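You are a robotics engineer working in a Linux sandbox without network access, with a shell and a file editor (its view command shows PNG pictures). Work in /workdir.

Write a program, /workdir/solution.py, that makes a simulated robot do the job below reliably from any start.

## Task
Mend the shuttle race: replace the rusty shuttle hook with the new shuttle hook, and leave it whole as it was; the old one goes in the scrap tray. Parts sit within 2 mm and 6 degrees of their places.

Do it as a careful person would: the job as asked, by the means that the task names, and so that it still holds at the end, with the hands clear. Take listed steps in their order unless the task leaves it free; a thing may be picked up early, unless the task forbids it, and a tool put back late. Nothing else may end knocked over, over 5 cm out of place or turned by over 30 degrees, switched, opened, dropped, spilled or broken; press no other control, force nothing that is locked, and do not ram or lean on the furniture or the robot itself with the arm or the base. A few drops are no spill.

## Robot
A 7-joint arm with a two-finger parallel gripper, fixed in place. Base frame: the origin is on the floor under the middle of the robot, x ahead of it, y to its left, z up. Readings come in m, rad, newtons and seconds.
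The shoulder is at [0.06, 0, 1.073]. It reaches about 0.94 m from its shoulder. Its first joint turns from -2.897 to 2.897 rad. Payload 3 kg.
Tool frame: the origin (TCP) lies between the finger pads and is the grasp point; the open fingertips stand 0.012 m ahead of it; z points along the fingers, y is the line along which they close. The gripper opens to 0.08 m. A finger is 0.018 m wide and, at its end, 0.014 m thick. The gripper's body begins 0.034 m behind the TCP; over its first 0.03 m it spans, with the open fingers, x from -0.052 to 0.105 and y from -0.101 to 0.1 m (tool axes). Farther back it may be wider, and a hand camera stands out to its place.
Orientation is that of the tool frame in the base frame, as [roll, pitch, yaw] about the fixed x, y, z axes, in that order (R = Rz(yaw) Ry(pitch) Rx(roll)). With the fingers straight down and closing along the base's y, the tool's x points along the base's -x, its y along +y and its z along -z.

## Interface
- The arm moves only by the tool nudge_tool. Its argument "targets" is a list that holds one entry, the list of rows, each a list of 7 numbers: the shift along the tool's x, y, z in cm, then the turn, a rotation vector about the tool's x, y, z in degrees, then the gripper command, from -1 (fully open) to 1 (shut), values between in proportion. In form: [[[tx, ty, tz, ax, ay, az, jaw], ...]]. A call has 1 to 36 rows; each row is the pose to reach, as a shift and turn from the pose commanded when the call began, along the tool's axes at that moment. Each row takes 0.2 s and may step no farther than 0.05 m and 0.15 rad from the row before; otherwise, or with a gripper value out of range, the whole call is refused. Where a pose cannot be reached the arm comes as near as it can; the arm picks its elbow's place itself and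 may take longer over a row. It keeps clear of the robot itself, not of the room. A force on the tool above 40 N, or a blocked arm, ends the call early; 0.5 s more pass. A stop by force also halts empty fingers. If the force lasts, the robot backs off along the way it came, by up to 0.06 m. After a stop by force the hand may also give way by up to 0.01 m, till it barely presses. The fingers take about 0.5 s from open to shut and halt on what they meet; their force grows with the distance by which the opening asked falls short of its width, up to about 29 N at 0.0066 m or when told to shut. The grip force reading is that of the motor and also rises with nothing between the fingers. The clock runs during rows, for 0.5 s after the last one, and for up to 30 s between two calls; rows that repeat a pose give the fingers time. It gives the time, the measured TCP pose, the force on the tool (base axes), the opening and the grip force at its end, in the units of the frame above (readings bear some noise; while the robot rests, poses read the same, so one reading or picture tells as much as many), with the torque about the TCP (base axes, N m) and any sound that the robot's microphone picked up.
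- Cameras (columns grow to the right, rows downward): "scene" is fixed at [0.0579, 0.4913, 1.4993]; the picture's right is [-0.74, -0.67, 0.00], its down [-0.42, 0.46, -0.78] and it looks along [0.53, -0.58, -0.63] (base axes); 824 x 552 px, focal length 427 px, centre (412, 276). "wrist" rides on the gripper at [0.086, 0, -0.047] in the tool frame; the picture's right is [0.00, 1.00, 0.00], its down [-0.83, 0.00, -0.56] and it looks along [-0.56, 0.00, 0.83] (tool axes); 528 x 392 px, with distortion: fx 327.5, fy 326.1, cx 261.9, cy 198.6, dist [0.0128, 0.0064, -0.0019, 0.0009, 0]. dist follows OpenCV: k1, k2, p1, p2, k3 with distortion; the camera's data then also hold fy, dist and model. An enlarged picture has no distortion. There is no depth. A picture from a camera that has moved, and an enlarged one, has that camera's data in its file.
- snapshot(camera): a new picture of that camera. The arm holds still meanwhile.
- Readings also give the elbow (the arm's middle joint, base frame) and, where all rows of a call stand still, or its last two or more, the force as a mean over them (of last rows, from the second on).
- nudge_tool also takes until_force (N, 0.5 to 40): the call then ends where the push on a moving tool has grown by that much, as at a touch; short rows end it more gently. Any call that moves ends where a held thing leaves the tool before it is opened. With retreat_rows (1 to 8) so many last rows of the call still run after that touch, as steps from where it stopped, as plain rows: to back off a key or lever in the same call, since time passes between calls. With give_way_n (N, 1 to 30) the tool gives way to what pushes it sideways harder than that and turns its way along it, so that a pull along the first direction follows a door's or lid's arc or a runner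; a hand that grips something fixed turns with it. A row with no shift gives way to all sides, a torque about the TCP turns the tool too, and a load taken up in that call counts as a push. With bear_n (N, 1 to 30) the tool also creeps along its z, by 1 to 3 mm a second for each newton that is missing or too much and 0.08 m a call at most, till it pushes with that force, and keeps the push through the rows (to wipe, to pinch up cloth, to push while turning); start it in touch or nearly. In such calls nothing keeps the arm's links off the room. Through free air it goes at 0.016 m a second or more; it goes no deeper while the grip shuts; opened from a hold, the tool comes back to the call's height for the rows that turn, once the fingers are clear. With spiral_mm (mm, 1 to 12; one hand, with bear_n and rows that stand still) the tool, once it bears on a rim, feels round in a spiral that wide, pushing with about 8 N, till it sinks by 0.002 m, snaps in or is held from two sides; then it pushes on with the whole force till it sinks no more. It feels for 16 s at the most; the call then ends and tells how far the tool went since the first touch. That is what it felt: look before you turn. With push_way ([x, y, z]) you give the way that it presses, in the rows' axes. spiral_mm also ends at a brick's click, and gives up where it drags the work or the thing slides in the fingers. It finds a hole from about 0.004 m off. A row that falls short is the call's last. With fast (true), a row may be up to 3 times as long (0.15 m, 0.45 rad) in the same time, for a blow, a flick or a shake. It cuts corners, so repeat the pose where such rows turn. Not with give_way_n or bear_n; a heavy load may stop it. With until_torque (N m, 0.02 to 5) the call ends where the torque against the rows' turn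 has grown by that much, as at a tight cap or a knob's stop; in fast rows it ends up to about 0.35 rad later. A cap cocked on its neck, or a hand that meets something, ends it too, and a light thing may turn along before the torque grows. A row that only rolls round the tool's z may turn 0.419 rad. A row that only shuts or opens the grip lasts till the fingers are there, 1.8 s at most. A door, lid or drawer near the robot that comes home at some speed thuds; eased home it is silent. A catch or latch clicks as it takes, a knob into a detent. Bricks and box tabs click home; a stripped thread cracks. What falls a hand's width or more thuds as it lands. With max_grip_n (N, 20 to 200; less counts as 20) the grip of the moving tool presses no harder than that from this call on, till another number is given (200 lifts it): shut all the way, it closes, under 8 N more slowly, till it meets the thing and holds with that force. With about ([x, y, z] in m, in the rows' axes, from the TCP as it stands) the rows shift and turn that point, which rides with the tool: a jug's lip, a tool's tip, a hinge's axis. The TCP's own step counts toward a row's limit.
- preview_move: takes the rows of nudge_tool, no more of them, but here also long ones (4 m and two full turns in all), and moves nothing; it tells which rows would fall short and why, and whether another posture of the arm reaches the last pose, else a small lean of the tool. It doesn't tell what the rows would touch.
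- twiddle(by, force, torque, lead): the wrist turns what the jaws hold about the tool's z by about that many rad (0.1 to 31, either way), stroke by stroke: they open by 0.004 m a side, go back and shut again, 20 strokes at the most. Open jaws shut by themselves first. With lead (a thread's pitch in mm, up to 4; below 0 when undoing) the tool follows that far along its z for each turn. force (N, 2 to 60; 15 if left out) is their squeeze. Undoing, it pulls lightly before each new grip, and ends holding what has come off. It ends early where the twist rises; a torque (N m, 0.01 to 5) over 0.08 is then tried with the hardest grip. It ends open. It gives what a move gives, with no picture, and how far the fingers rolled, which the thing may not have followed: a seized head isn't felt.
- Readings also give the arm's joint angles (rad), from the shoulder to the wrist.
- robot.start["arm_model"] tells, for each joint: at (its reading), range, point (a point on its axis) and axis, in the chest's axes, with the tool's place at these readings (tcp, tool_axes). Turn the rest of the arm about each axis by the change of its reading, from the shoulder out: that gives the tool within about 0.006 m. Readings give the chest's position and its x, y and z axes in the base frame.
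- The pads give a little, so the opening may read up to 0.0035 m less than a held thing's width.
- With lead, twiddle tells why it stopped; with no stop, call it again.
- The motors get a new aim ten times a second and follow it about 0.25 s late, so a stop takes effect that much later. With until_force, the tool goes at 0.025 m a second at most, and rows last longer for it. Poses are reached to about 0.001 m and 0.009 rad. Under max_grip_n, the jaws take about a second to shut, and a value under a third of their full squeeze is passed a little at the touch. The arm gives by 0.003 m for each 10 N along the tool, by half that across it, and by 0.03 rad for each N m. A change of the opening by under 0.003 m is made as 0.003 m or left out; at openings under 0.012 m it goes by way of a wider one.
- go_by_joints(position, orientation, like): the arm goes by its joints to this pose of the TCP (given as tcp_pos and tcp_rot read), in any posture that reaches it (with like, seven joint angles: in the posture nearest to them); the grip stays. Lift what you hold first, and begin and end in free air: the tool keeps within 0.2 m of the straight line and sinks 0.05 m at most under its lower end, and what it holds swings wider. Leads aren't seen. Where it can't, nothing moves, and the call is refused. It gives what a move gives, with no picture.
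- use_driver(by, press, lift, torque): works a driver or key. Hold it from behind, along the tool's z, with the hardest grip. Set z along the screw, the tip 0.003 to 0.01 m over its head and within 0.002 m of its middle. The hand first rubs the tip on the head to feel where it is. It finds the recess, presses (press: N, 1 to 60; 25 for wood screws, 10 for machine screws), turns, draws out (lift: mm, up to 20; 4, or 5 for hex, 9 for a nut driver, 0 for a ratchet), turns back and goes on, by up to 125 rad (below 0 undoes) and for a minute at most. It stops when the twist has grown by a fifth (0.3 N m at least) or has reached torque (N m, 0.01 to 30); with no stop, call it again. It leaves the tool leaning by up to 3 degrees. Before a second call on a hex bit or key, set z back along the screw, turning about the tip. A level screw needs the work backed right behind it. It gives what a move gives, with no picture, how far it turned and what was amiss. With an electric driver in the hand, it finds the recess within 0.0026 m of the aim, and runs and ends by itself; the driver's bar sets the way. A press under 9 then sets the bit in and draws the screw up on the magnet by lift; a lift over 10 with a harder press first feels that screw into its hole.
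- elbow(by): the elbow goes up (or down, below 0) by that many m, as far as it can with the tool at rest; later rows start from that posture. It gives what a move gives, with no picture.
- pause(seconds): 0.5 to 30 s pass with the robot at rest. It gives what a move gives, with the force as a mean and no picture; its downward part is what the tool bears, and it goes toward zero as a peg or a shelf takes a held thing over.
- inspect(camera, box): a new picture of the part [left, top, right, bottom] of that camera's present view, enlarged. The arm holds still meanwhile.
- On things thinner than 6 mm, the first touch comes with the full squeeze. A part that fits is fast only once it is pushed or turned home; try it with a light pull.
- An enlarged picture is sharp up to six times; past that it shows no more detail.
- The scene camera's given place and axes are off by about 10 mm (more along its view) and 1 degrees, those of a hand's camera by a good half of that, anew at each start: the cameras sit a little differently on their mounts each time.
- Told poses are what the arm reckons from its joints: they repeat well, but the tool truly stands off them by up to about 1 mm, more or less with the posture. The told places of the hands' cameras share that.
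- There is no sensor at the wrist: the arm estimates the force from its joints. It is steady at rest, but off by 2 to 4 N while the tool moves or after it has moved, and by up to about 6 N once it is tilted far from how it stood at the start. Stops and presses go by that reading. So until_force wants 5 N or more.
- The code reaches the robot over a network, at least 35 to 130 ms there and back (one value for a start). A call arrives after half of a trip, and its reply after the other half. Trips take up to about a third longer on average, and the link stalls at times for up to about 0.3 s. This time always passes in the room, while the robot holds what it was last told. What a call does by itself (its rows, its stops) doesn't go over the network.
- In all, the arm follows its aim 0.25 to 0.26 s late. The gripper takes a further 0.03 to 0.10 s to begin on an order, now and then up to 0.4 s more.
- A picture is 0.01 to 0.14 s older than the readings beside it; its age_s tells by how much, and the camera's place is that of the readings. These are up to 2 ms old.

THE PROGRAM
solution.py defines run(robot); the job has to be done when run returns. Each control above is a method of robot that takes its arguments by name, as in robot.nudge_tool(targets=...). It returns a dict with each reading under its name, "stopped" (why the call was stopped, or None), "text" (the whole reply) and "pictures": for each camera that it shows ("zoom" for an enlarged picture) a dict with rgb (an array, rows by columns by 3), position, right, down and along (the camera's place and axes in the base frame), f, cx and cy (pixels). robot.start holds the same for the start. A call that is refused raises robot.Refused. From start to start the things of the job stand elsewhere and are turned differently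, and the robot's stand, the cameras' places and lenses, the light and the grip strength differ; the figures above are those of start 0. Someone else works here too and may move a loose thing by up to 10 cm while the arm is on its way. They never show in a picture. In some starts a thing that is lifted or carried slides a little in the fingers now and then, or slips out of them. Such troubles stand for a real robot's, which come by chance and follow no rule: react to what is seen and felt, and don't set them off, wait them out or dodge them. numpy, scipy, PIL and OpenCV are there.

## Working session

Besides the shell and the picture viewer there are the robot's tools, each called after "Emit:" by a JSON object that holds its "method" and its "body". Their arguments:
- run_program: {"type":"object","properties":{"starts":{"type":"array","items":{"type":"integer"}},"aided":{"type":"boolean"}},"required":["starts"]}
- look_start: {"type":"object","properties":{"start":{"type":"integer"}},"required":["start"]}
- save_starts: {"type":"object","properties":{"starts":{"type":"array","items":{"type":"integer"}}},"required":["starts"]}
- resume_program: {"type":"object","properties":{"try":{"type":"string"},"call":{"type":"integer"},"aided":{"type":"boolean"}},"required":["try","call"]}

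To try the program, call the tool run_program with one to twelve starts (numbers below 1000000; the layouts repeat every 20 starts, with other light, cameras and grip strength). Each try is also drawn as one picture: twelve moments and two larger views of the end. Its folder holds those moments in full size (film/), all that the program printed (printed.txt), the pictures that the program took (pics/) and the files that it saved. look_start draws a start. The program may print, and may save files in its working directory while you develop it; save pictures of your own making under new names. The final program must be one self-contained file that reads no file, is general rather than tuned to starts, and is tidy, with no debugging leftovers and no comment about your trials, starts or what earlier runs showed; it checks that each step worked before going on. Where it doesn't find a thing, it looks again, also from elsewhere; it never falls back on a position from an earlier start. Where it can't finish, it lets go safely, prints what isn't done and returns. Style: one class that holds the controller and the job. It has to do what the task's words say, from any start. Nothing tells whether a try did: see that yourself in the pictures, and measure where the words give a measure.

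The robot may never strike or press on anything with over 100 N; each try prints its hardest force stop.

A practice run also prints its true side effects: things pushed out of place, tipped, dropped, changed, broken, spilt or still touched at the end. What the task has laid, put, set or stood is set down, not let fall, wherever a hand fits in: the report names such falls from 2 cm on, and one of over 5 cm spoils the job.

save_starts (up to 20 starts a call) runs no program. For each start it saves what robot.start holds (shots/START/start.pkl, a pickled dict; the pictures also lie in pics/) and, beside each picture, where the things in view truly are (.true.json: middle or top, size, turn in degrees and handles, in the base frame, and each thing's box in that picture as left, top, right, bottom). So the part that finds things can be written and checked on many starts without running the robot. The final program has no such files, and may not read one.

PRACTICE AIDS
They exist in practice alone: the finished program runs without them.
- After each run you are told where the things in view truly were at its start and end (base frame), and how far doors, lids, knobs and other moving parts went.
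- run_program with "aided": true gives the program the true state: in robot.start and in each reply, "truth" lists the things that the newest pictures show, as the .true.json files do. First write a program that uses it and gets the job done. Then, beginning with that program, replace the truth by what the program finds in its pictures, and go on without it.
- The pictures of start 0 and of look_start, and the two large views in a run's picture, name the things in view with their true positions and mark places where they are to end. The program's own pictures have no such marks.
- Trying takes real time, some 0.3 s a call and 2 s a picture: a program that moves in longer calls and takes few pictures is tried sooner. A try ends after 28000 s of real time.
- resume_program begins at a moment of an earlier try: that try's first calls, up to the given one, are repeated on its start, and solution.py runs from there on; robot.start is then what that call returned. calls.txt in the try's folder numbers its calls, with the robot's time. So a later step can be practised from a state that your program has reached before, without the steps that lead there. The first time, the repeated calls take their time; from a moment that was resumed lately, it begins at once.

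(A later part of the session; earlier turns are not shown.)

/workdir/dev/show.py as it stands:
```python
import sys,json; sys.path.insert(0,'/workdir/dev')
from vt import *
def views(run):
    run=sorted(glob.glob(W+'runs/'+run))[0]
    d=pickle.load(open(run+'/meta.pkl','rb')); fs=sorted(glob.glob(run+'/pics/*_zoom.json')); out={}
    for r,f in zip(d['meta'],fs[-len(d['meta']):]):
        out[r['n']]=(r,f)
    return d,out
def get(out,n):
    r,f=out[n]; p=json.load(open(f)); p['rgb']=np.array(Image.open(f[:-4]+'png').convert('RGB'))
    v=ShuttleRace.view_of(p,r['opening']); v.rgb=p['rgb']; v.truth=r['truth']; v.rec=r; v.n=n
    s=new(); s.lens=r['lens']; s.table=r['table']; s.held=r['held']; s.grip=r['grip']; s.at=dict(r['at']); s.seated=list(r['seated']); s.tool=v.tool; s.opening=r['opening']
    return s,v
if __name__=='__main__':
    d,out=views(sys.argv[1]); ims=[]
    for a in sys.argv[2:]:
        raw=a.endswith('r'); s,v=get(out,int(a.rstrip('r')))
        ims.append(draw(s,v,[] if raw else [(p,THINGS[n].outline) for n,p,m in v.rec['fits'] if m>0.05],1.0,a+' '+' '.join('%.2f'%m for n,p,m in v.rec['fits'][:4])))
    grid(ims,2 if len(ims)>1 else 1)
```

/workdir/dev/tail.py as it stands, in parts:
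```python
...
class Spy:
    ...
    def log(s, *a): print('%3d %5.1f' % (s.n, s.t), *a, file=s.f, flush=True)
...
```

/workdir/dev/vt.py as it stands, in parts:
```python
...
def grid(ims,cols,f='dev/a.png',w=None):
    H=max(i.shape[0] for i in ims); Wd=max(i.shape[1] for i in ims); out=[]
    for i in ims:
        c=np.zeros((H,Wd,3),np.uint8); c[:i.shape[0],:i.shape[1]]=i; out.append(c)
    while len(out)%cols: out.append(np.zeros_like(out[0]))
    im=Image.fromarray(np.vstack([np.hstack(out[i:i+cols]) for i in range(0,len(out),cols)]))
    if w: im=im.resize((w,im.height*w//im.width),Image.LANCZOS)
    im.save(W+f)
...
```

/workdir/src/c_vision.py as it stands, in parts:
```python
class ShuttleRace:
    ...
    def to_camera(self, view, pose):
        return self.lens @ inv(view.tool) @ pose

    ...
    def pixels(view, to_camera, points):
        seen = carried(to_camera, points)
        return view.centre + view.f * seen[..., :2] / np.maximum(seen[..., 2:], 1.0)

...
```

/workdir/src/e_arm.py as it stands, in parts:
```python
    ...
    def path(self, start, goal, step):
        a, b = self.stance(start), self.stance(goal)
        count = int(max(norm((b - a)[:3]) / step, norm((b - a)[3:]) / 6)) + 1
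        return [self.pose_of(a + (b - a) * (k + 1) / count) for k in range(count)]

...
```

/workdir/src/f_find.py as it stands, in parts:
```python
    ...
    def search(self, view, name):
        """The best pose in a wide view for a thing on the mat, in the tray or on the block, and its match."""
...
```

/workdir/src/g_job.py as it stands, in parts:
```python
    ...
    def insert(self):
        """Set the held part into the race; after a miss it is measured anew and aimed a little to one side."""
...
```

```bash
cd /workdir && awk '$1>=160 && $1<=190' runs/039_start68/log.txt | cut -c1-220; python3 dev/show.py '039_start68' 171r 171
```

```text
160 208.3    nudge 1 [-0.03  0.13 -6.22  0.    0.    0.    0.05]  -> [593.  453.5 851.8] F [1.7, 0.4, 0.1] w 37.5  
161 209.7    nudge 4 [-87.13  27.57 -10.32   1.19   0.22   6.13   0.05]  -> [501.9 454.9 863.5] F [1.7, -0.2, 0.1] w 37.5  
162 209.7   look [500.8 454.1 863.5 y-24.4 t0.3]
162 209.7  spot 162 bobbin 20 [500.9 454.1 778.3 y11.6 t0.0] m 0.85  TRUE [502.0 454.0 777.0 y12.0 t0]
162 209.7 PICK bobbin [500.9 454.1 797.3 y-24.4 t0.0] turn 54 room 7.8 reach 94.2
163 211.2    nudge 4 [ 0.01 -0.19 50.25  0.18 -0.19 -0.03  0.1 ]  -> [501.4 455.1 813.6] F [0.4, 0.7, 0.7] w 37.5  
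164 212.8    nudge 5 [ 0.25  0.24 16.42 -0.21  0.1   0.11  0.1 ] feel -> [501.2 454.5 796.7] F [0.7, 0.4, 1.3] w 37.5  
165 214.7    nudge 2 [0. 0. 0. 0. 0. 0. 1.]  -> [501.2 454.6 796.9] F [1.1, 0.7, 0.7] w 18.9  
166 214.7   look [500.9 453.7 797.1 y-24.3 t0.3]
166 214.7  hold 166  bobbin grip [-0.03 -0.16 18.53] change [ 0.16 -0.16 -0.32] [-0.   -0.04 -0.  ] m 0.95 [501.0 453.8 778.6 y11.6 t0.0] TRUE [501.0 454.0 778.0 y12.0 t0]
167 216.6    nudge 6 [ 0.01  0.05 -8.5   0.    0.    0.    1.  ]  -> [501.6 455.  805.1] F [0.6, 0.7, -0.2] w 18.6  
168 219.1    nudge 9 [  0.11   0.3  -53.54   0.     0.     0.     1.  ]  -> [501.8 454.9 858.5] F [1.6, -0.2, -0.3] w 18.6  
169 219.9    nudge 1 [ 0.    0.   -0.14  0.   -0.    0.    1.  ]  -> [501.7 455.1 858.3] F [1.6, -0.3, 0.0] w 18.6  
170 221.5    nudge 5 [ 85.14 -38.76  -0.39   0.02   0.13 -29.7    1.  ]  -> [595.2 454.6 859.7] F [0.7, -0.1, 0.1] w 18.6  
171 221.5   look [594.9 453.4 859.9 y4.7 t0.4]
171 221.5  hold 171  bobbin grip [ 0.08 -0.16 18.44] change [ 0.11  0.   -0.09] [-0.   -0.11 -0.  ] m 0.90 [595.0 453.5 841.5 y40.7 t0.0] TRUE [595.0 454.0 840.0 y41.0 t0]
171 221.5  spot 171 block 20 [595.0 454.4 778.3 y41.4 t0.0] m 0.41 rel [0.1 -0.5 -0.1 y0.0 t0.0] TRUE [595.0 454.0 777.0 y41.0 t0]
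171 221.5 PRINT Setback: the race block is not where it was.
171 221.5 RECOVER bobbin
172 223.7    nudge 5 [-75.6   64.47   1.3   -0.02   0.01  -0.69   1.  ]  -> [525.4 383.7 857.8] F [1.6, 0.2, 0.4] w 18.6  
173 223.7   look [525.3 383.0 857.8 y5.7 t0.2]
173 223.7  hold 173  bobbin grip [ 0.08 -0.17 18.43] change [-0.   -0.01 -0.01] [-0.   -0.07 -0.  ] m 0.94 [525.3 383.1 839.4 y41.7 t0.4] TRUE [526.0 383.0 838.0 y42.0 t0]
173 223.7 SET bobbin [525.0 383.0 778.2 y41.3 t0.0] room 10.5 reach 57.8
174 225.0    nudge 3 [-0.4  -0.06 39.16 -0.16  0.36  0.32  1.  ]  -> [525.2 383.9 818. ] F [0.8, -0.1, 0.7] w 18.6  
175 226.6    nudge 5 [-0.08  0.09 17.45 -0.12 -0.13  0.32  1.  ] feel -> [525.  383.7 800.8] F [1.5, 0.3, 0.6] w 18.6  
176 228.0    nudge 4 [-0.02 -0.03  4.75  0.    0.    0.    1.  ] feel -> [525.4 383.6 796.4] F [1.0, 0.0, 0.7] w 18.6  
176 228.0  lower bobbin True rel [-99.6 -8.0 -38.4 y-0.2 t0.0]
177 229.2    nudge 2 [0.  0.  0.  0.  0.  0.  0.1]  -> [525.4 383.5 796.5] F [0.9, -0.1, 0.7] w 35.7  
178 231.2    nudge 7 [  0.33   0.37 -66.62   0.    -0.    -0.     0.1 ]  -> [525.5 383.2 863. ] F [0.3, 0.5, -0.1] w 35.7  
179 232.9    nudge 5 [  0.22   0.25 -45.     0.    -0.     0.     0.1 ]  -> [524.9 383.6 907.8] F [0.4, 0.7, -1.2] w 35.7  
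180 234.1    nudge 2 [ 0.  0.  0.  0.  0.  0. -1.]  -> [525.  383.5 908. ] F [0.4, 1.0, -1.1] w 79.7  
181 239.6    nudge 24 [  38.5    43.01 -174.45   -0.22   -0.43  139.71   -1.  ]  -> [ 566.6  345.9 1083.1] F [0.8, 0.8, -1.3] w 79.7  
182 240.4    nudge 1 [ 0.92 -2.89 -7.   -0.26  0.01  5.56 -1.  ]  -> [ 568.1  343.2 1089.4] F [0.6, 0.2, -0.5] w 79.7  
183 240.4   look [567.7 342.6 1089.4 y-140.1 t0.5]
183 240.4  spot 183 block 240 [594.4 454.8 778.3 y41.4 t0.0] m 0.71 rel [-0.1 0.3 -0.1 y0.1 t0.0] TRUE [595.0 454.0 777.0 y41.0 t0]
184 242.9    nudge 7 [149.62 130.7    0.81   0.43  -0.24   0.29  -1.  ]  -> [ 369.1  346.8 1090.1] F [1.6, 0.4, -0.6] w 79.7  
185 242.9   look [368.6 346.4 1090.3 y-140.2 t0.4]
185 242.9  spot 185 block 240 [541.4 405.9 778.3 y43.5 t0.0] m 0.40  TRUE [595.0 454.0 777.0 y41.0 t0]
185 242.9  spot 183 tray 240 [414.6 498.8 778.2 y43.9 t0.0] m 0.39  TRUE [464.0 264.0 777.0 y39.0 t0]
185 242.9  spot 185 tray 240 [463.6 264.2 778.2 y39.3 t0.0] m 0.87  TRUE [464.0 264.0 777.0 y39.0 t0]
185 242.9  spot 183 bobbin 240 [524.1 382.6 778.2 y41.1 t0.0] m 0.88  TRUE [525.0 383.0 777.0 y41.0 t0]
185 242.9  spot 183 bobbin 40 [463.6 264.2 782.2 y41.1 t0.0] m 0.00  TRUE [525.0 383.0 777.0 y41.0 t0]
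185 242.9  spot 183 bobbin 55 [597.4 454.8 802.2 y41.1 t0.0] m 0.55 rel [2.3 -2.0 24.0 y-0.3 t0.0] TRUE [525.0 383.0 777.0 y41.0 t0]
185 242.9  spot 183 bobbin 10 [593.4 456.0 816.2 y41.1 t0.0] m 0.55 rel [0.0 1.6 38.0 y-0.3 t0.0] TRUE [525.0 383.0 777.0 y41.0 t0]
185 242.9  spot 183 bobbin 15 [587.0 441.0 829.3 y41.1 t0.0] m 0.57 rel [-14.7 -5.4 51.0 y-0.3 t0.0] TRUE [525.0 383.0 777.0 y41.0 t0]
185 242.9  spot 185 bobbin 240 [523.9 382.3 778.2 y41.1 t0.0] m 0.87  TRUE [525.0 383.0 777.0 y41.0 t0]
185 242.9  spot 185 bobbin 40 [459.1 263.6 782.2 y41.1 t0.0] m 0.49  TRUE [525.0 383.0 777.0 y41.0 t0]
185 242.9  spot 185 bobbin 55 [560.4 427.7 802.2 y41.1 t0.0] m 0.58  TRUE [525.0 383.0 777.0 y41.0 t0]
185 242.9  spot 185 bobbin 10 [594.2 455.1 816.2 y41.1 t0.0] m 0.59 rel [0.1 0.4 38.0 y-0.3 t0.0] TRUE [525.0 383.0 777.0 y41.0 t0]
185 242.9  spot 185 bobbin 15 [582.2 448.1 829.2 y41.1 t0.0] m 0.56 rel [-13.6 3.1 51.0 y-0.3 t0.0] TRUE [525.0 383.0 777.0 y41.0 t0]
186 246.3    nudge 6 [-147.97  -71.32    1.05   -0.      0.     -0.     -1.  ]  -> [ 529.9  386.3 1089.2] F [0.9, -0.3, -0.4] w 79.7  
187 248.5    nudge 8 [  0.73   2.79 226.08  -0.31  -0.1  -37.29  -1.  ]  -> [528.3 387.8 862.7] F [1.1, -0.5, 0.6] w 79.7  
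188 249.3    nudge 1 [ 5.26  2.71 -0.39  0.03 -0.11 -0.17 -1.  ]  -> [524.4 383.7 863.4] F [1.2, 0.5, 0.4] w 79.7  
189 249.3   look [523.4 383.2 863.2 y-103.2 t0.1]
189 249.3  spot 189 bobbin 20 [523.9 382.3 778.2 y41.1 t0.0] m 0.91  TRUE [525.0 383.0 777.0 y41.0 t0]
189 249.3 PICK bobbin [523.9 382.3 797.2 y-102.9 t0.0] turn -54 room 12.0 reach 151.7
190 250.9    nudge 2 [0.  0.  0.  0.  0.  0.  0.1]  -> [524.  383.2 864.3] F [0.1, 0.6, 0.4] w 35.7  
```

View /workdir/dev/a.png

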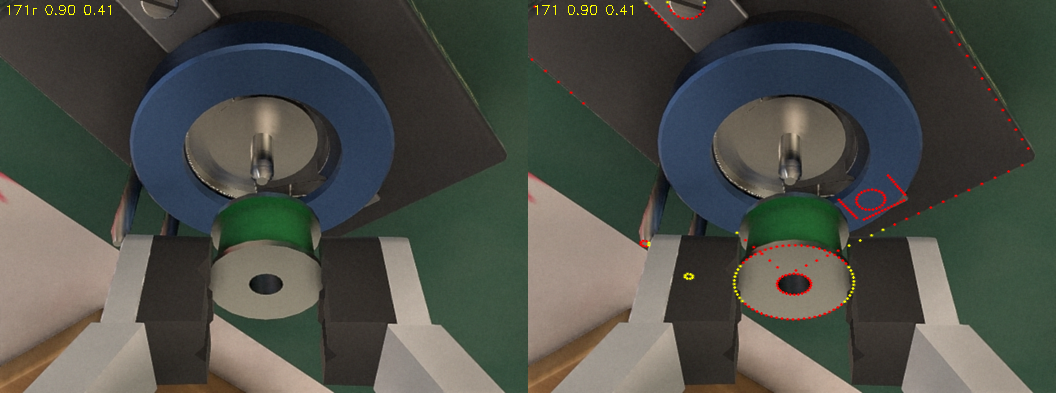

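```bash
cd /workdir && awk '$1>=122 && $1<=146' runs/039_start81/log.txt | cut -c1-200 | head -60; ls runs/039_start81 runs/039_start81/film; cat runs/039_start81/printed.txt | tail -20
```

```text
122 147.7   look [94.1 781.7 878.0 y-30.4 t0.0]
122 147.7  spot 122 block 20 [94.4 781.8 777.7 y59.2 t0.0] m 0.75 rel [0.3 0.3 0.3 y-0.0 t0.0] TRUE [93.0 782.0 777.0 y59.0 t0]
122 147.7  spot 122 new hook 20 [95.1 781.8 814.1 y60.6 t0.0] m 0.83 rel [0.4 -0.6 36.3 y1.4 t0.0] TRUE [92.7 782.0 813.0 y61.0 t0]
122 147.7 BRING race ring race
123 150.5    nudge 8 [178.7  127.05  15.78   0.01   0.   -29.42   0.55]  -> [182.6 580.7 861.5] F [-2.1, 0.7, -1.9] w 17.6  
124 150.5   look [183.4 581.2 861.7 y-1.3 t0.4]
124 150.5  spot 124 race ring 20 [184.1 582.2 777.0 y59.0 t0.0] m 0.85  TRUE [182.0 582.0 777.0 y59.0 t0]
124 150.5 PICK race ring [184.1 582.2 790.5 y-1.0 t0.0] turn 30 room 15.0 reach 102.9
125 152.1    nudge 2 [ 0.    0.    0.    0.    0.    0.   -0.85]  -> [182.6 581.  861.7] F [-1.7, 0.3, -1.4] w 74.4  
126 153.5    nudge 4 [ 0.53 -0.86 55.21 -0.19 -0.22 -0.33 -0.85]  -> [182.6 581.8 806.4] F [-0.9, -0.5, 0.8] w 74.4  
127 154.9    nudge 4 [ 0.74 -0.28 15.9   0.1  -0.11  0.18 -0.85] feel -> [183.9 582.1 791.1] F [-1.0, 0.1, 0.4] w 74.4  
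128 157.0    nudge 2 [0. 0. 0. 0. 0. 0. 1.]  -> [183.9 582.1 791. ] F [-1.0, -0.1, 0.4] w 56.8  
129 157.0   look [184.8 582.1 791.0 y-0.9 t0.4]
129 157.0  hold 129  race ring grip [-0.85  0.01 13.83] change [-0.33  0.01 -0.19] [-0.    0.11  0.  ] m 0.80 [183.8 582.1 777.2 y59.0 t0.1] TRUE [182.0 582.0 777.0 y59.0 t0]
130 158.9    nudge 6 [-0.06  0.02 -8.5   0.    0.    0.    1.  ]  -> [184.1 581.7 798.9] F [-1.2, 0.0, -0.7] w 56.8  
131 161.5    nudge 10 [ -0.49   0.09 -54.13   0.     0.     0.     1.  ]  -> [183.9 582.2 852.7] F [-1.9, -1.4, -2.7] w 56.8  
132 162.3    nudge 1 [-0.    0.   -0.34  0.    0.    0.    1.  ]  -> [183.9 582.4 853.1] F [-1.9, -0.9, -3.0] w 56.8  
133 165.3    nudge 11 [ -92.05 -198.06    0.38    0.03   -0.05   -0.13    1.  ]  -> [ 95.4 782.3 853.4] F [-1.2, -0.9, -2.2] w 0.0 stopped in row 11: the held thing left the tool; the commanded pose i
133 165.3 PRINT Setback: the race ring slipped out of the fingers.
133 165.3 RECOVER race ring
134 166.9    nudge 5 [ -0.45   0.07 -45.     0.     0.    -0.     1.  ]  -> [ 95.5 781.8 898.2] F [-1.2, -1.6, -2.4] w 0.0  
135 168.3    nudge 2 [ 0.  0.  0.  0.  0.  0. -1.]  -> [ 95.5 781.8 898.2] F [-1.1, -1.6, -2.2] w 80.0  
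136 172.3    nudge 16 [  62.07   64.59 -191.54    0.53    0.37   92.33   -1.  ]  -> [ 158.4  716.8 1089.3] F [-1.1, -0.4, -1.7] w 80.0  
137 172.3   look [158.7 717.0 1089.8 y-92.9 t0.2]
137 172.3  spot 137 block 240 [93.4 781.5 777.2 y59.0 t0.0] m 0.59 rel [-0.8 0.7 -0.6 y-0.2 t0.0] TRUE [93.0 782.0 777.0 y59.0 t0]
138 174.8    nudge 7 [149.77 129.84   0.31   0.11   0.19   0.19  -1.  ]  -> [  20.3  573.6 1088.5] F [-2.6, 0.3, 0.1] w 80.0  
139 174.8   look [20.7 574.2 1089.1 y-93.5 t0.4]
139 174.8  spot 139 block 240 [-74.8 576.4 777.2 y2.0 t0.0] m 0.29  TRUE [93.0 782.0 777.0 y59.0 t0]
139 174.8  spot 137 tray 240 [315.2 778.2 777.2 y-90.5 t0.0] m 0.39  TRUE [60.0 583.0 777.0 y90.0 t0]
139 174.8  spot 139 tray 240 [56.7 580.5 777.2 y-90.1 t0.0] m 0.62  TRUE [60.0 583.0 777.0 y90.0 t0]
139 174.8  spot 137 race ring 240 [91.0 788.8 777.2 y59.1 t0.0] m 0.39 rel [5.0 5.9 0.0 y0.1 t0.0] TRUE [103.0 758.0 796.0 y57.0 t28]
139 174.8  spot 137 race ring 40 [56.7 580.5 781.2 y59.1 t0.0] m 0.00  TRUE [103.0 758.0 796.0 y57.0 t28]
139 174.8  spot 137 race ring 55 [103.2 759.7 801.3 y59.1 t0.0] m 0.44  TRUE [103.0 758.0 796.0 y57.0 t28]
139 174.8  spot 137 race ring 10 [94.1 783.4 811.2 y59.1 t0.0] m 0.00 rel [2.0 0.4 34.0 y0.1 t0.0] TRUE [103.0 758.0 796.0 y57.0 t28]
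139 174.8  spot 137 race ring 15 [96.9 765.4 818.2 y59.1 t0.0] m 0.35 rel [-12.0 -11.3 41.0 y0.1 t0.0] TRUE [103.0 758.0 796.0 y57.0 t28]
139 174.8  spot 139 race ring 240 [115.0 782.4 777.2 y59.1 t0.0] m 0.45  TRUE [103.0 758.0 796.0 y57.0 t28]
139 174.8  spot 139 race ring 40 [56.1 581.2 781.2 y59.1 t0.0] m 0.00  TRUE [103.0 758.0 796.0 y57.0 t28]
139 174.8  spot 139 race ring 55 [108.0 766.8 801.2 y59.1 t0.0] m 0.43  TRUE [103.0 758.0 796.0 y57.0 t28]
139 174.8  spot 139 race ring 10 [94.7 778.2 811.2 y59.1 t0.0] m 0.00 rel [-2.1 -2.8 34.0 y0.1 t0.0] TRUE [103.0 758.0 796.0 y57.0 t28]
139 174.8  spot 139 race ring 15 [99.9 763.3 818.2 y59.1 t0.0] m 0.40 rel [-12.3 -14.9 41.0 y0.1 t0.0] TRUE [103.0 758.0 796.0 y57.0 t28]
140 178.2    nudge 6 [-149.97   -9.78    0.39   -0.34    0.18   -0.32   -1.  ]  -> [  39.5  723.5 1088.5] F [-0.4, -1.8, 0.9] w 80.0  
141 178.2   look [40.0 723.7 1087.9 y-92.9 t0.6]
141 178.2  spot 141 race ring 240 [111.7 766.5 777.2 y59.1 t0.0] m 0.45  TRUE [103.0 758.0 796.0 y57.0 t28]
141 178.2  spot 141 race ring 40 [56.7 580.5 781.2 y59.1 t0.0] m 0.00  TRUE [103.0 758.0 796.0 y57.0 t28]
141 178.2  spot 141 race ring 55 [107.6 761.7 801.2 y59.1 t0.0] m 0.49  TRUE [103.0 758.0 796.0 y57.0 t28]
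141 178.2  spot 141 race ring 10 [96.4 771.5 811.2 y59.1 t0.0] m 0.37 rel [-7.1 -7.7 34.0 y0.1 t0.0] TRUE [103.0 758.0 796.0 y57.0 t28]
141 178.2  spot 141 race ring 15 [97.3 765.3 818.2 y59.1 t0.0] m 0.41 rel [-11.9 -11.7 41.0 y0.1 t0.0] TRUE [103.0 758.0 796.0 y57.0 t28]
142 180.5    nudge 7 [ 150.91 -128.99   -0.3     0.17   -0.52    0.22   -1.  ]  -> [ 159.8  566.1 1088.7] F [-1.7, 0.9, -1.8] w 80.0  
143 180.5   look [160.2 566.3 1089.1 y-93.4 t0.3]
143 180.5  spot 143 race ring 240 [100.8 782.6 777.2 y59.1 t0.0] m 0.36 rel [4.7 -5.8 0.1 y0.1 t0.0] TRUE [103.0 758.0 796.0 y57.0 t28]
143 180.5  spot 143 race ring 40 [58.4 580.4 781.2 y59.1 t0.0] m 0.00  TRUE [103.0 758.0 796.0 y57.0 t28]
143 180.5  spot 143 race ring 55 [104.2 762.6 801.2 y59.1 t0.0] m 0.44  TRUE [103.0 758.0 796.0 y57.0 t28]
143 180.5  spot 143 race ring 10 [98.4 769.4 811.2 y59.1 t0.0] m 0.40 rel [-7.9 -10.5 34.0 y0.1 t0.0] TRUE [103.0 758.0 796.0 y57.0 t28]
143 180.5  spot 143 race ring 15 [99.2 763.0 818.2 y59.1 t0.0] m 0.39 rel [-12.9 -14.5 41.0 y0.1 t0.0] TRUE [103.0 758.0 796.0 y57.0 t28]
144 182.2    nudge 4 [-64.93  69.32   0.5    0.26   0.23  -0.22  -1.  ]  -> [  94.   634.3 1089.5] F [-1.6, -0.7, -1.7] w 80.0  
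145 182.2   look [94.4 634.9 1089.1 y-92.9 t0.4]
145 182.2  spot 145 race ring 240 [106.8 773.4 777.2 y59.1 t0.0] m 0.42 rel [-0.1 -15.7 0.0 y0.1 t0.0] TRUE [103.0 758.0 796.0 y57.0 t28]
145 182.2  spot 145 race ring 40 [58.0 582.5 781.2 y59.1 t0.0] m 0.00  TRUE [103.0 758.0 796.0 y57.0 t28]
145 182.2  spot 145 race ring 55 [105.4 764.9 801.3 y59.1 t0.0] m 0.42  TRUE [103.0 758.0 796.0 y57.0 t28]
145 182.2  spot 145 race ring 10 [93.5 783.1 811.2 y59.1 t0.0] m 0.00 rel [1.4 0.8 34.1 y0.1 t0.0] TRUE [103.0 758.0 796.0 y57.0 t28]
runs/039_start81:
calls.txt
film
film.png
log.txt
meta.pkl
pics
printed.txt
solution.py
state103.pkl
state122.pkl
state46.pkl
state65.pkl
state84.pkl

runs/039_start81/film:
00_0s.png
01_23s.png
02_44s.png
03_66s.png
04_90s.png
05_106s.png
06_133s.png
07_159s.png
08_201s.png
09_249s.png
10_297s.png
11_355s.png
Setback: the race ring slipped out of the fingers.
Setback: the race ring was not found.
Setback: the race ring was not found.
Setback: the race ring was not found.
Setback: the race ring was not found.
Setback: the race ring was not found.
Setback: the race ring was not found.
Setback: the race ring was not found.
Setback: the race ring was not found.
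Setback: the race ring was not found.
Stopped: the race ring was not found. Not done: race ring to the race, bobbin to the race, bobbin case to the race
calls 307 pics 116 robot s 355 real s 448
```

```bash
cd /workdir && grep -n "new hook" runs/039_start60/log.txt | cut -c1-200 | head -30; cat runs/039_start60/printed.txt | tail -5
```

```text
32: 15  13.2  spot 7 new hook 240 [781.4 524.8 777.2 y152.7 t0.0] m 0.73  TRUE [787.0 527.7 777.0 y152.0 t0]
33: 15  13.2  spot 7 new hook 40 [634.8 324.5 781.2 y-3.2 t0.0] m 0.00  TRUE [787.0 527.7 777.0 y152.0 t0]
34: 15  13.2  spot 7 new hook 55 [721.7 448.6 801.2 y-166.4 t0.0] m 0.53 rel [11.2 -10.1 24.0 y119.9 t0.0] TRUE [787.0 527.7 777.0 y152.0 t0]
35: 15  13.2  spot 7 new hook 10 [715.1 444.5 813.2 y-170.0 t0.0] m 0.53 rel [5.5 -4.9 36.0 y116.2 t0.0] TRUE [787.0 527.7 777.0 y152.0 t0]
36: 15  13.2  spot 7 new hook 15 [712.5 443.0 818.2 y-170.7 t0.0] m 0.55 rel [3.3 -2.8 41.0 y115.6 t0.0] TRUE [787.0 527.7 777.0 y152.0 t0]
37: 15  13.2  spot 9 new hook 240 [781.5 524.3 777.2 y151.4 t0.0] m 0.73  TRUE [787.0 527.7 777.0 y152.0 t0]
38: 15  13.2  spot 9 new hook 40 [632.7 324.9 781.2 y1.8 t0.0] m 0.00  TRUE [787.0 527.7 777.0 y152.0 t0]
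39: 15  13.2  spot 9 new hook 55 [723.5 452.0 801.2 y-166.1 t0.0] m 0.52 rel [15.0 -10.8 24.0 y120.1 t0.0] TRUE [787.0 527.7 777.0 y152.0 t0]
40: 15  13.2  spot 9 new hook 10 [716.7 446.3 813.2 y-167.6 t0.0] m 0.51 rel [7.7 -5.9 36.0 y118.6 t0.0] TRUE [787.0 527.7 777.0 y152.0 t0]
41: 15  13.2  spot 9 new hook 15 [713.6 443.8 818.2 y-169.6 t0.0] m 0.51 rel [4.4 -3.6 41.0 y116.7 t0.0] TRUE [787.0 527.7 777.0 y152.0 t0]
170:100 122.0 BRING new hook race
173:102 125.2  spot 102 new hook 20 [761.2 515.7 777.2 y-61.1 t0.0] m 0.06  TRUE [843.7 503.8 777.0 y156.0 t0]
174:102 125.2 PRINT Setback: the new hook is not where it was.
175:102 125.2 RECOVER new hook
193:113 142.4  spot 107 new hook 240 [841.8 503.6 777.9 y156.4 t0.0] m 0.77  TRUE [843.7 503.8 777.0 y156.0 t0]
194:113 142.4  spot 107 new hook 40 [633.1 324.8 781.9 y152.7 t0.0] m 0.00  TRUE [843.7 503.8 777.0 y156.0 t0]
195:113 142.4  spot 107 new hook 55 [717.1 447.7 802.0 y-83.6 t0.0] m 0.42 rel [6.3 -4.0 23.9 y-157.3 t0.0] TRUE [843.7 503.8 777.0 y156.0 t0]
196:113 142.4  spot 107 new hook 10 [712.7 443.1 813.9 y-82.2 t0.0] m 0.48 rel [0.6 -1.1 35.9 y-155.9 t0.0] TRUE [843.7 503.8 777.0 y156.0 t0]
197:113 142.4  spot 107 new hook 15 [710.8 441.2 818.9 y-81.5 t0.0] m 0.50 rel [-1.8 0.2 40.9 y-155.1 t0.0] TRUE [843.7 503.8 777.0 y156.0 t0]
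198:113 142.4  spot 109 new hook 240 [842.5 504.2 777.9 y155.2 t0.0] m 0.74  TRUE [843.7 503.8 777.0 y156.0 t0]
199:113 142.4  spot 109 new hook 40 [631.7 324.5 781.9 y150.3 t0.0] m 0.00  TRUE [843.7 503.8 777.0 y156.0 t0]
200:113 142.4  spot 109 new hook 55 [719.4 440.5 801.9 y-176.6 t0.0] m 0.46 rel [-0.0 -8.3 23.9 y109.7 t0.0] TRUE [843.7 503.8 777.0 y156.0 t0]
201:113 142.4  spot 109 new hook 10 [712.2 442.6 813.9 y153.4 t0.0] m 0.52 rel [-0.0 -0.7 35.9 y79.7 t0.0] TRUE [843.7 503.8 777.0 y156.0 t0]
202:113 142.4  spot 109 new hook 15 [705.3 437.2 818.9 y-173.9 t0.0] m 0.48 rel [-7.2 4.4 40.9 y112.5 t0.0] TRUE [843.7 503.8 777.0 y156.0 t0]
203:113 142.4 PRINT Setback: the new hook lies out of reach.
204:113 142.4 RECOVER new hook
214:118 149.1  spot 116 new hook 240 [842.4 504.3 777.9 y156.1 t0.0] m 0.77  TRUE [843.7 503.8 777.0 y156.0 t0]
215:118 149.1  spot 116 new hook 40 [634.2 328.1 781.9 y159.8 t0.0] m 0.00  TRUE [843.7 503.8 777.0 y156.0 t0]
216:118 149.1  spot 116 new hook 55 [713.7 442.3 801.9 y149.6 t0.0] m 0.40 rel [-0.5 -2.3 24.0 y75.9 t0.0] TRUE [843.7 503.8 777.0 y156.0 t0]
217:118 149.1  spot 116 new hook 10 [711.9 442.3 814.0 y145.4 t0.0] m 0.47 rel [-1.0 -0.6 36.0 y71.7 t0.0] TRUE [843.7 503.8 777.0 y156.0 t0]
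Setback: the new hook lies out of reach.
Setback: the new hook lies out of reach.
Setback: the new hook lies out of reach.
Stopped: the new hook lies out of reach. Not done: new hook to the race, race ring to the race, bobbin to the race, bobbin case to the race
calls 159 pics 50 robot s 215 real s 289
```

```bash
cd /workdir && python3 - <<'E'
import sys; sys.path.insert(0,'dev')
from show import *
ims=[]
d,out=views('039_start81')
for n in (137,141):
    s,v=get(out,n); c=s.pixels(v,s.to_camera(v,s.at['block']),np.array([[0,0,30.]]))[0].astype(int)
    im=v.rgb[max(0,c[1]-75):c[1]+75,max(0,c[0]-100):c[0]+100]; ims.append(cv2.resize(im,(528,392),interpolation=cv2.INTER_CUBIC))
d,out=views('039_start60')
for n in (107,109):
    s,v=get(out,n); ims.append(v.rgb)
grid(ims,2)
E
```

```text
(no output)
```

View /workdir/dev/a.png

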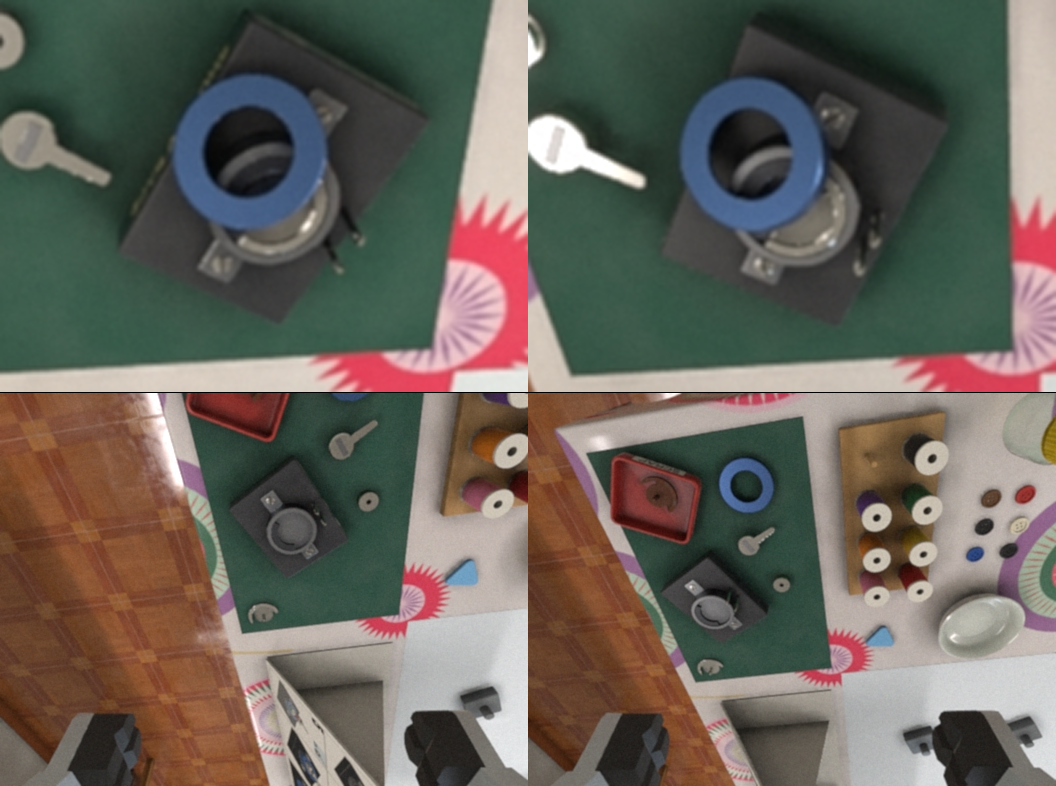

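```bash
cd /workdir && python3 - <<'E'
import glob,re,numpy as np
np.set_printoptions(precision=2,suppress=True,linewidth=200)
R={}
L={}
for run in sorted(glob.glob('runs/03[2349]_*')):
    step=None; first=True; turn=None
    for l in open(run+'/log.txt'):
        if 'BRING' in l: step=l.split('BRING')[1].strip(); first=True; picked=False
        if 'PICK' in l: turn=int(re.search(r'turn (-?\d+)',l).group(1)); picked=True
        m=re.search(r'spot \d+ (.*?) 20 .* m (\S+) rel \[(\S+) (\S+) (\S+) y(\S+)',l)
        if m and step and float(m[2])>0.5 and m[1]!='block' and m[1] in step:
            R.setdefault(step,[]).append([float(m[i]) for i in (3,4,5,6,2)])
        m=re.search(r' lower (.*?) (True|False) rel \[(\S+) (\S+) (\S+) y(\S+)',l)
        if m and step.endswith('race') and abs(float(m[3]))+abs(float(m[4]))<10:
            L.setdefault(step,[]).append((run[5:],turn,*[float(m[i]) for i in (3,4,5,6)]))
for k,v in R.items():
    v=np.array(v); print(k,len(v),'mean',np.median(v,0),'sd',v.std(0),'max',abs(v-np.median(v,0)).max(0))
for k,v in L.items():
    a=np.array([x[2:] for x in v]); ok=a[:,2]<2.5
    print(k,len(a),'ok',ok.sum(),a[ok].mean(0),a[ok].std(0))
    for x in v:
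        if x[4]>=2.5: print('   miss',x)
E
```

```text
bobbin case mat 38 mean [ 0.    0.1  37.9   0.05  0.84] sd [0.11 0.09 0.13 0.23 0.05] max [0.3  0.3  0.3  0.65 0.11]
bobbin mat 38 mean [ 0.   -0.4  38.3   0.    0.94] sd [0.28 0.18 0.06 0.   0.04] max [0.9 0.6 0.2 0.  0.1]
race ring mat 38 mean [ 0.05  0.   33.95  0.    0.85] sd [0.1  0.12 0.14 0.   0.03] max [0.25 0.5  0.45 0.   0.08]
rusty hook tray 38 mean [ 0.   -0.6  36.2   0.4   0.76] sd [0.14 0.14 0.1  0.34 0.03] max [0.4  0.6  0.3  1.5  0.06]
new hook race 37 mean [ 0.1  -0.3  36.1   0.8   0.81] sd [0.3  0.28 0.12 0.84 0.02] max [0.7  0.7  0.3  2.6  0.05]
race ring race 36 mean [ 0.25  0.05 35.1   0.    0.81] sd [0.22 0.25 0.13 0.   0.03] max [0.55 0.75 0.3  0.   0.06]
bobbin race 35 mean [ 0.1  -0.1  38.1   0.    0.93] sd [0.39 0.43 0.06 0.   0.04] max [0.8  1.   0.2  0.   0.08]
bobbin case race 36 mean [ 0.2   0.5  38.5   0.2   0.82] sd [0.24 0.24 0.14 1.18 0.05] max [0.5 0.5 0.3 3.7 0.1]
new hook race 45 ok 37 [ 0.09 -0.23  0.04 -0.03] [0.27 0.28 0.44 0.77]
   miss ('032_start8', -40, 0.2, -0.2, 3.6, -1.5)
   miss ('034_start43', 0, 0.4, -0.5, 4.6, 0.2)
   miss ('034_start43', 0, 0.2, -0.1, 4.8, 4.7)
   miss ('034_start64', 20, 0.2, -0.4, 3.4, 0.7)
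   miss ('039_start18', 0, -0.1, -0.2, 4.1, -0.3)
   miss ('039_start18', 0, 0.3, 0.2, 4.7, 0.1)
   miss ('039_start45', 0, -0.1, 0.6, 5.4, 0.4)
   miss ('039_start45', 0, -0.4, -0.1, 4.1, -0.2)
race ring race 40 ok 36 [ 0.31 -0.03  1.27  0.03] [0.26 0.28 0.29 0.22]
   miss ('034_start55', -70, 0.1, -0.4, 19.6, -0.0)
   miss ('034_start55', -70, -0.1, -0.3, 19.6, 0.2)
   miss ('034_start55', -70, -0.7, 0.1, 19.7, -0.3)
   miss ('034_start55', -70, 0.8, -0.1, 19.8, 0.1)
bobbin race 35 ok 35 [ 0.07 -0.11  0.   -0.01] [0.31 0.3  0.29 0.21]
bobbin case race 41 ok 34 [0.27 0.05 1.16 0.11] [0.26 0.31 0.32 0.3 ]
   miss ('032_start0', -12, 0.3, -1.3, 10.4, 0.5)
   miss ('032_start15', -12, 1.5, 1.0, 11.2, 0.1)
   miss ('032_start4', -12, 1.0, -0.1, 11.4, -0.1)
   miss ('032_start4', -12, 0.7, 0.5, 3.0, 0.5)
   miss ('039_start145', -12, 0.6, -0.2, 11.0, 0.0)
   miss ('039_start45', -12, 0.5, -0.1, 11.2, 0.6)
   miss ('039_start59', -12, 1.0, -0.5, 10.9, 0.1)
```

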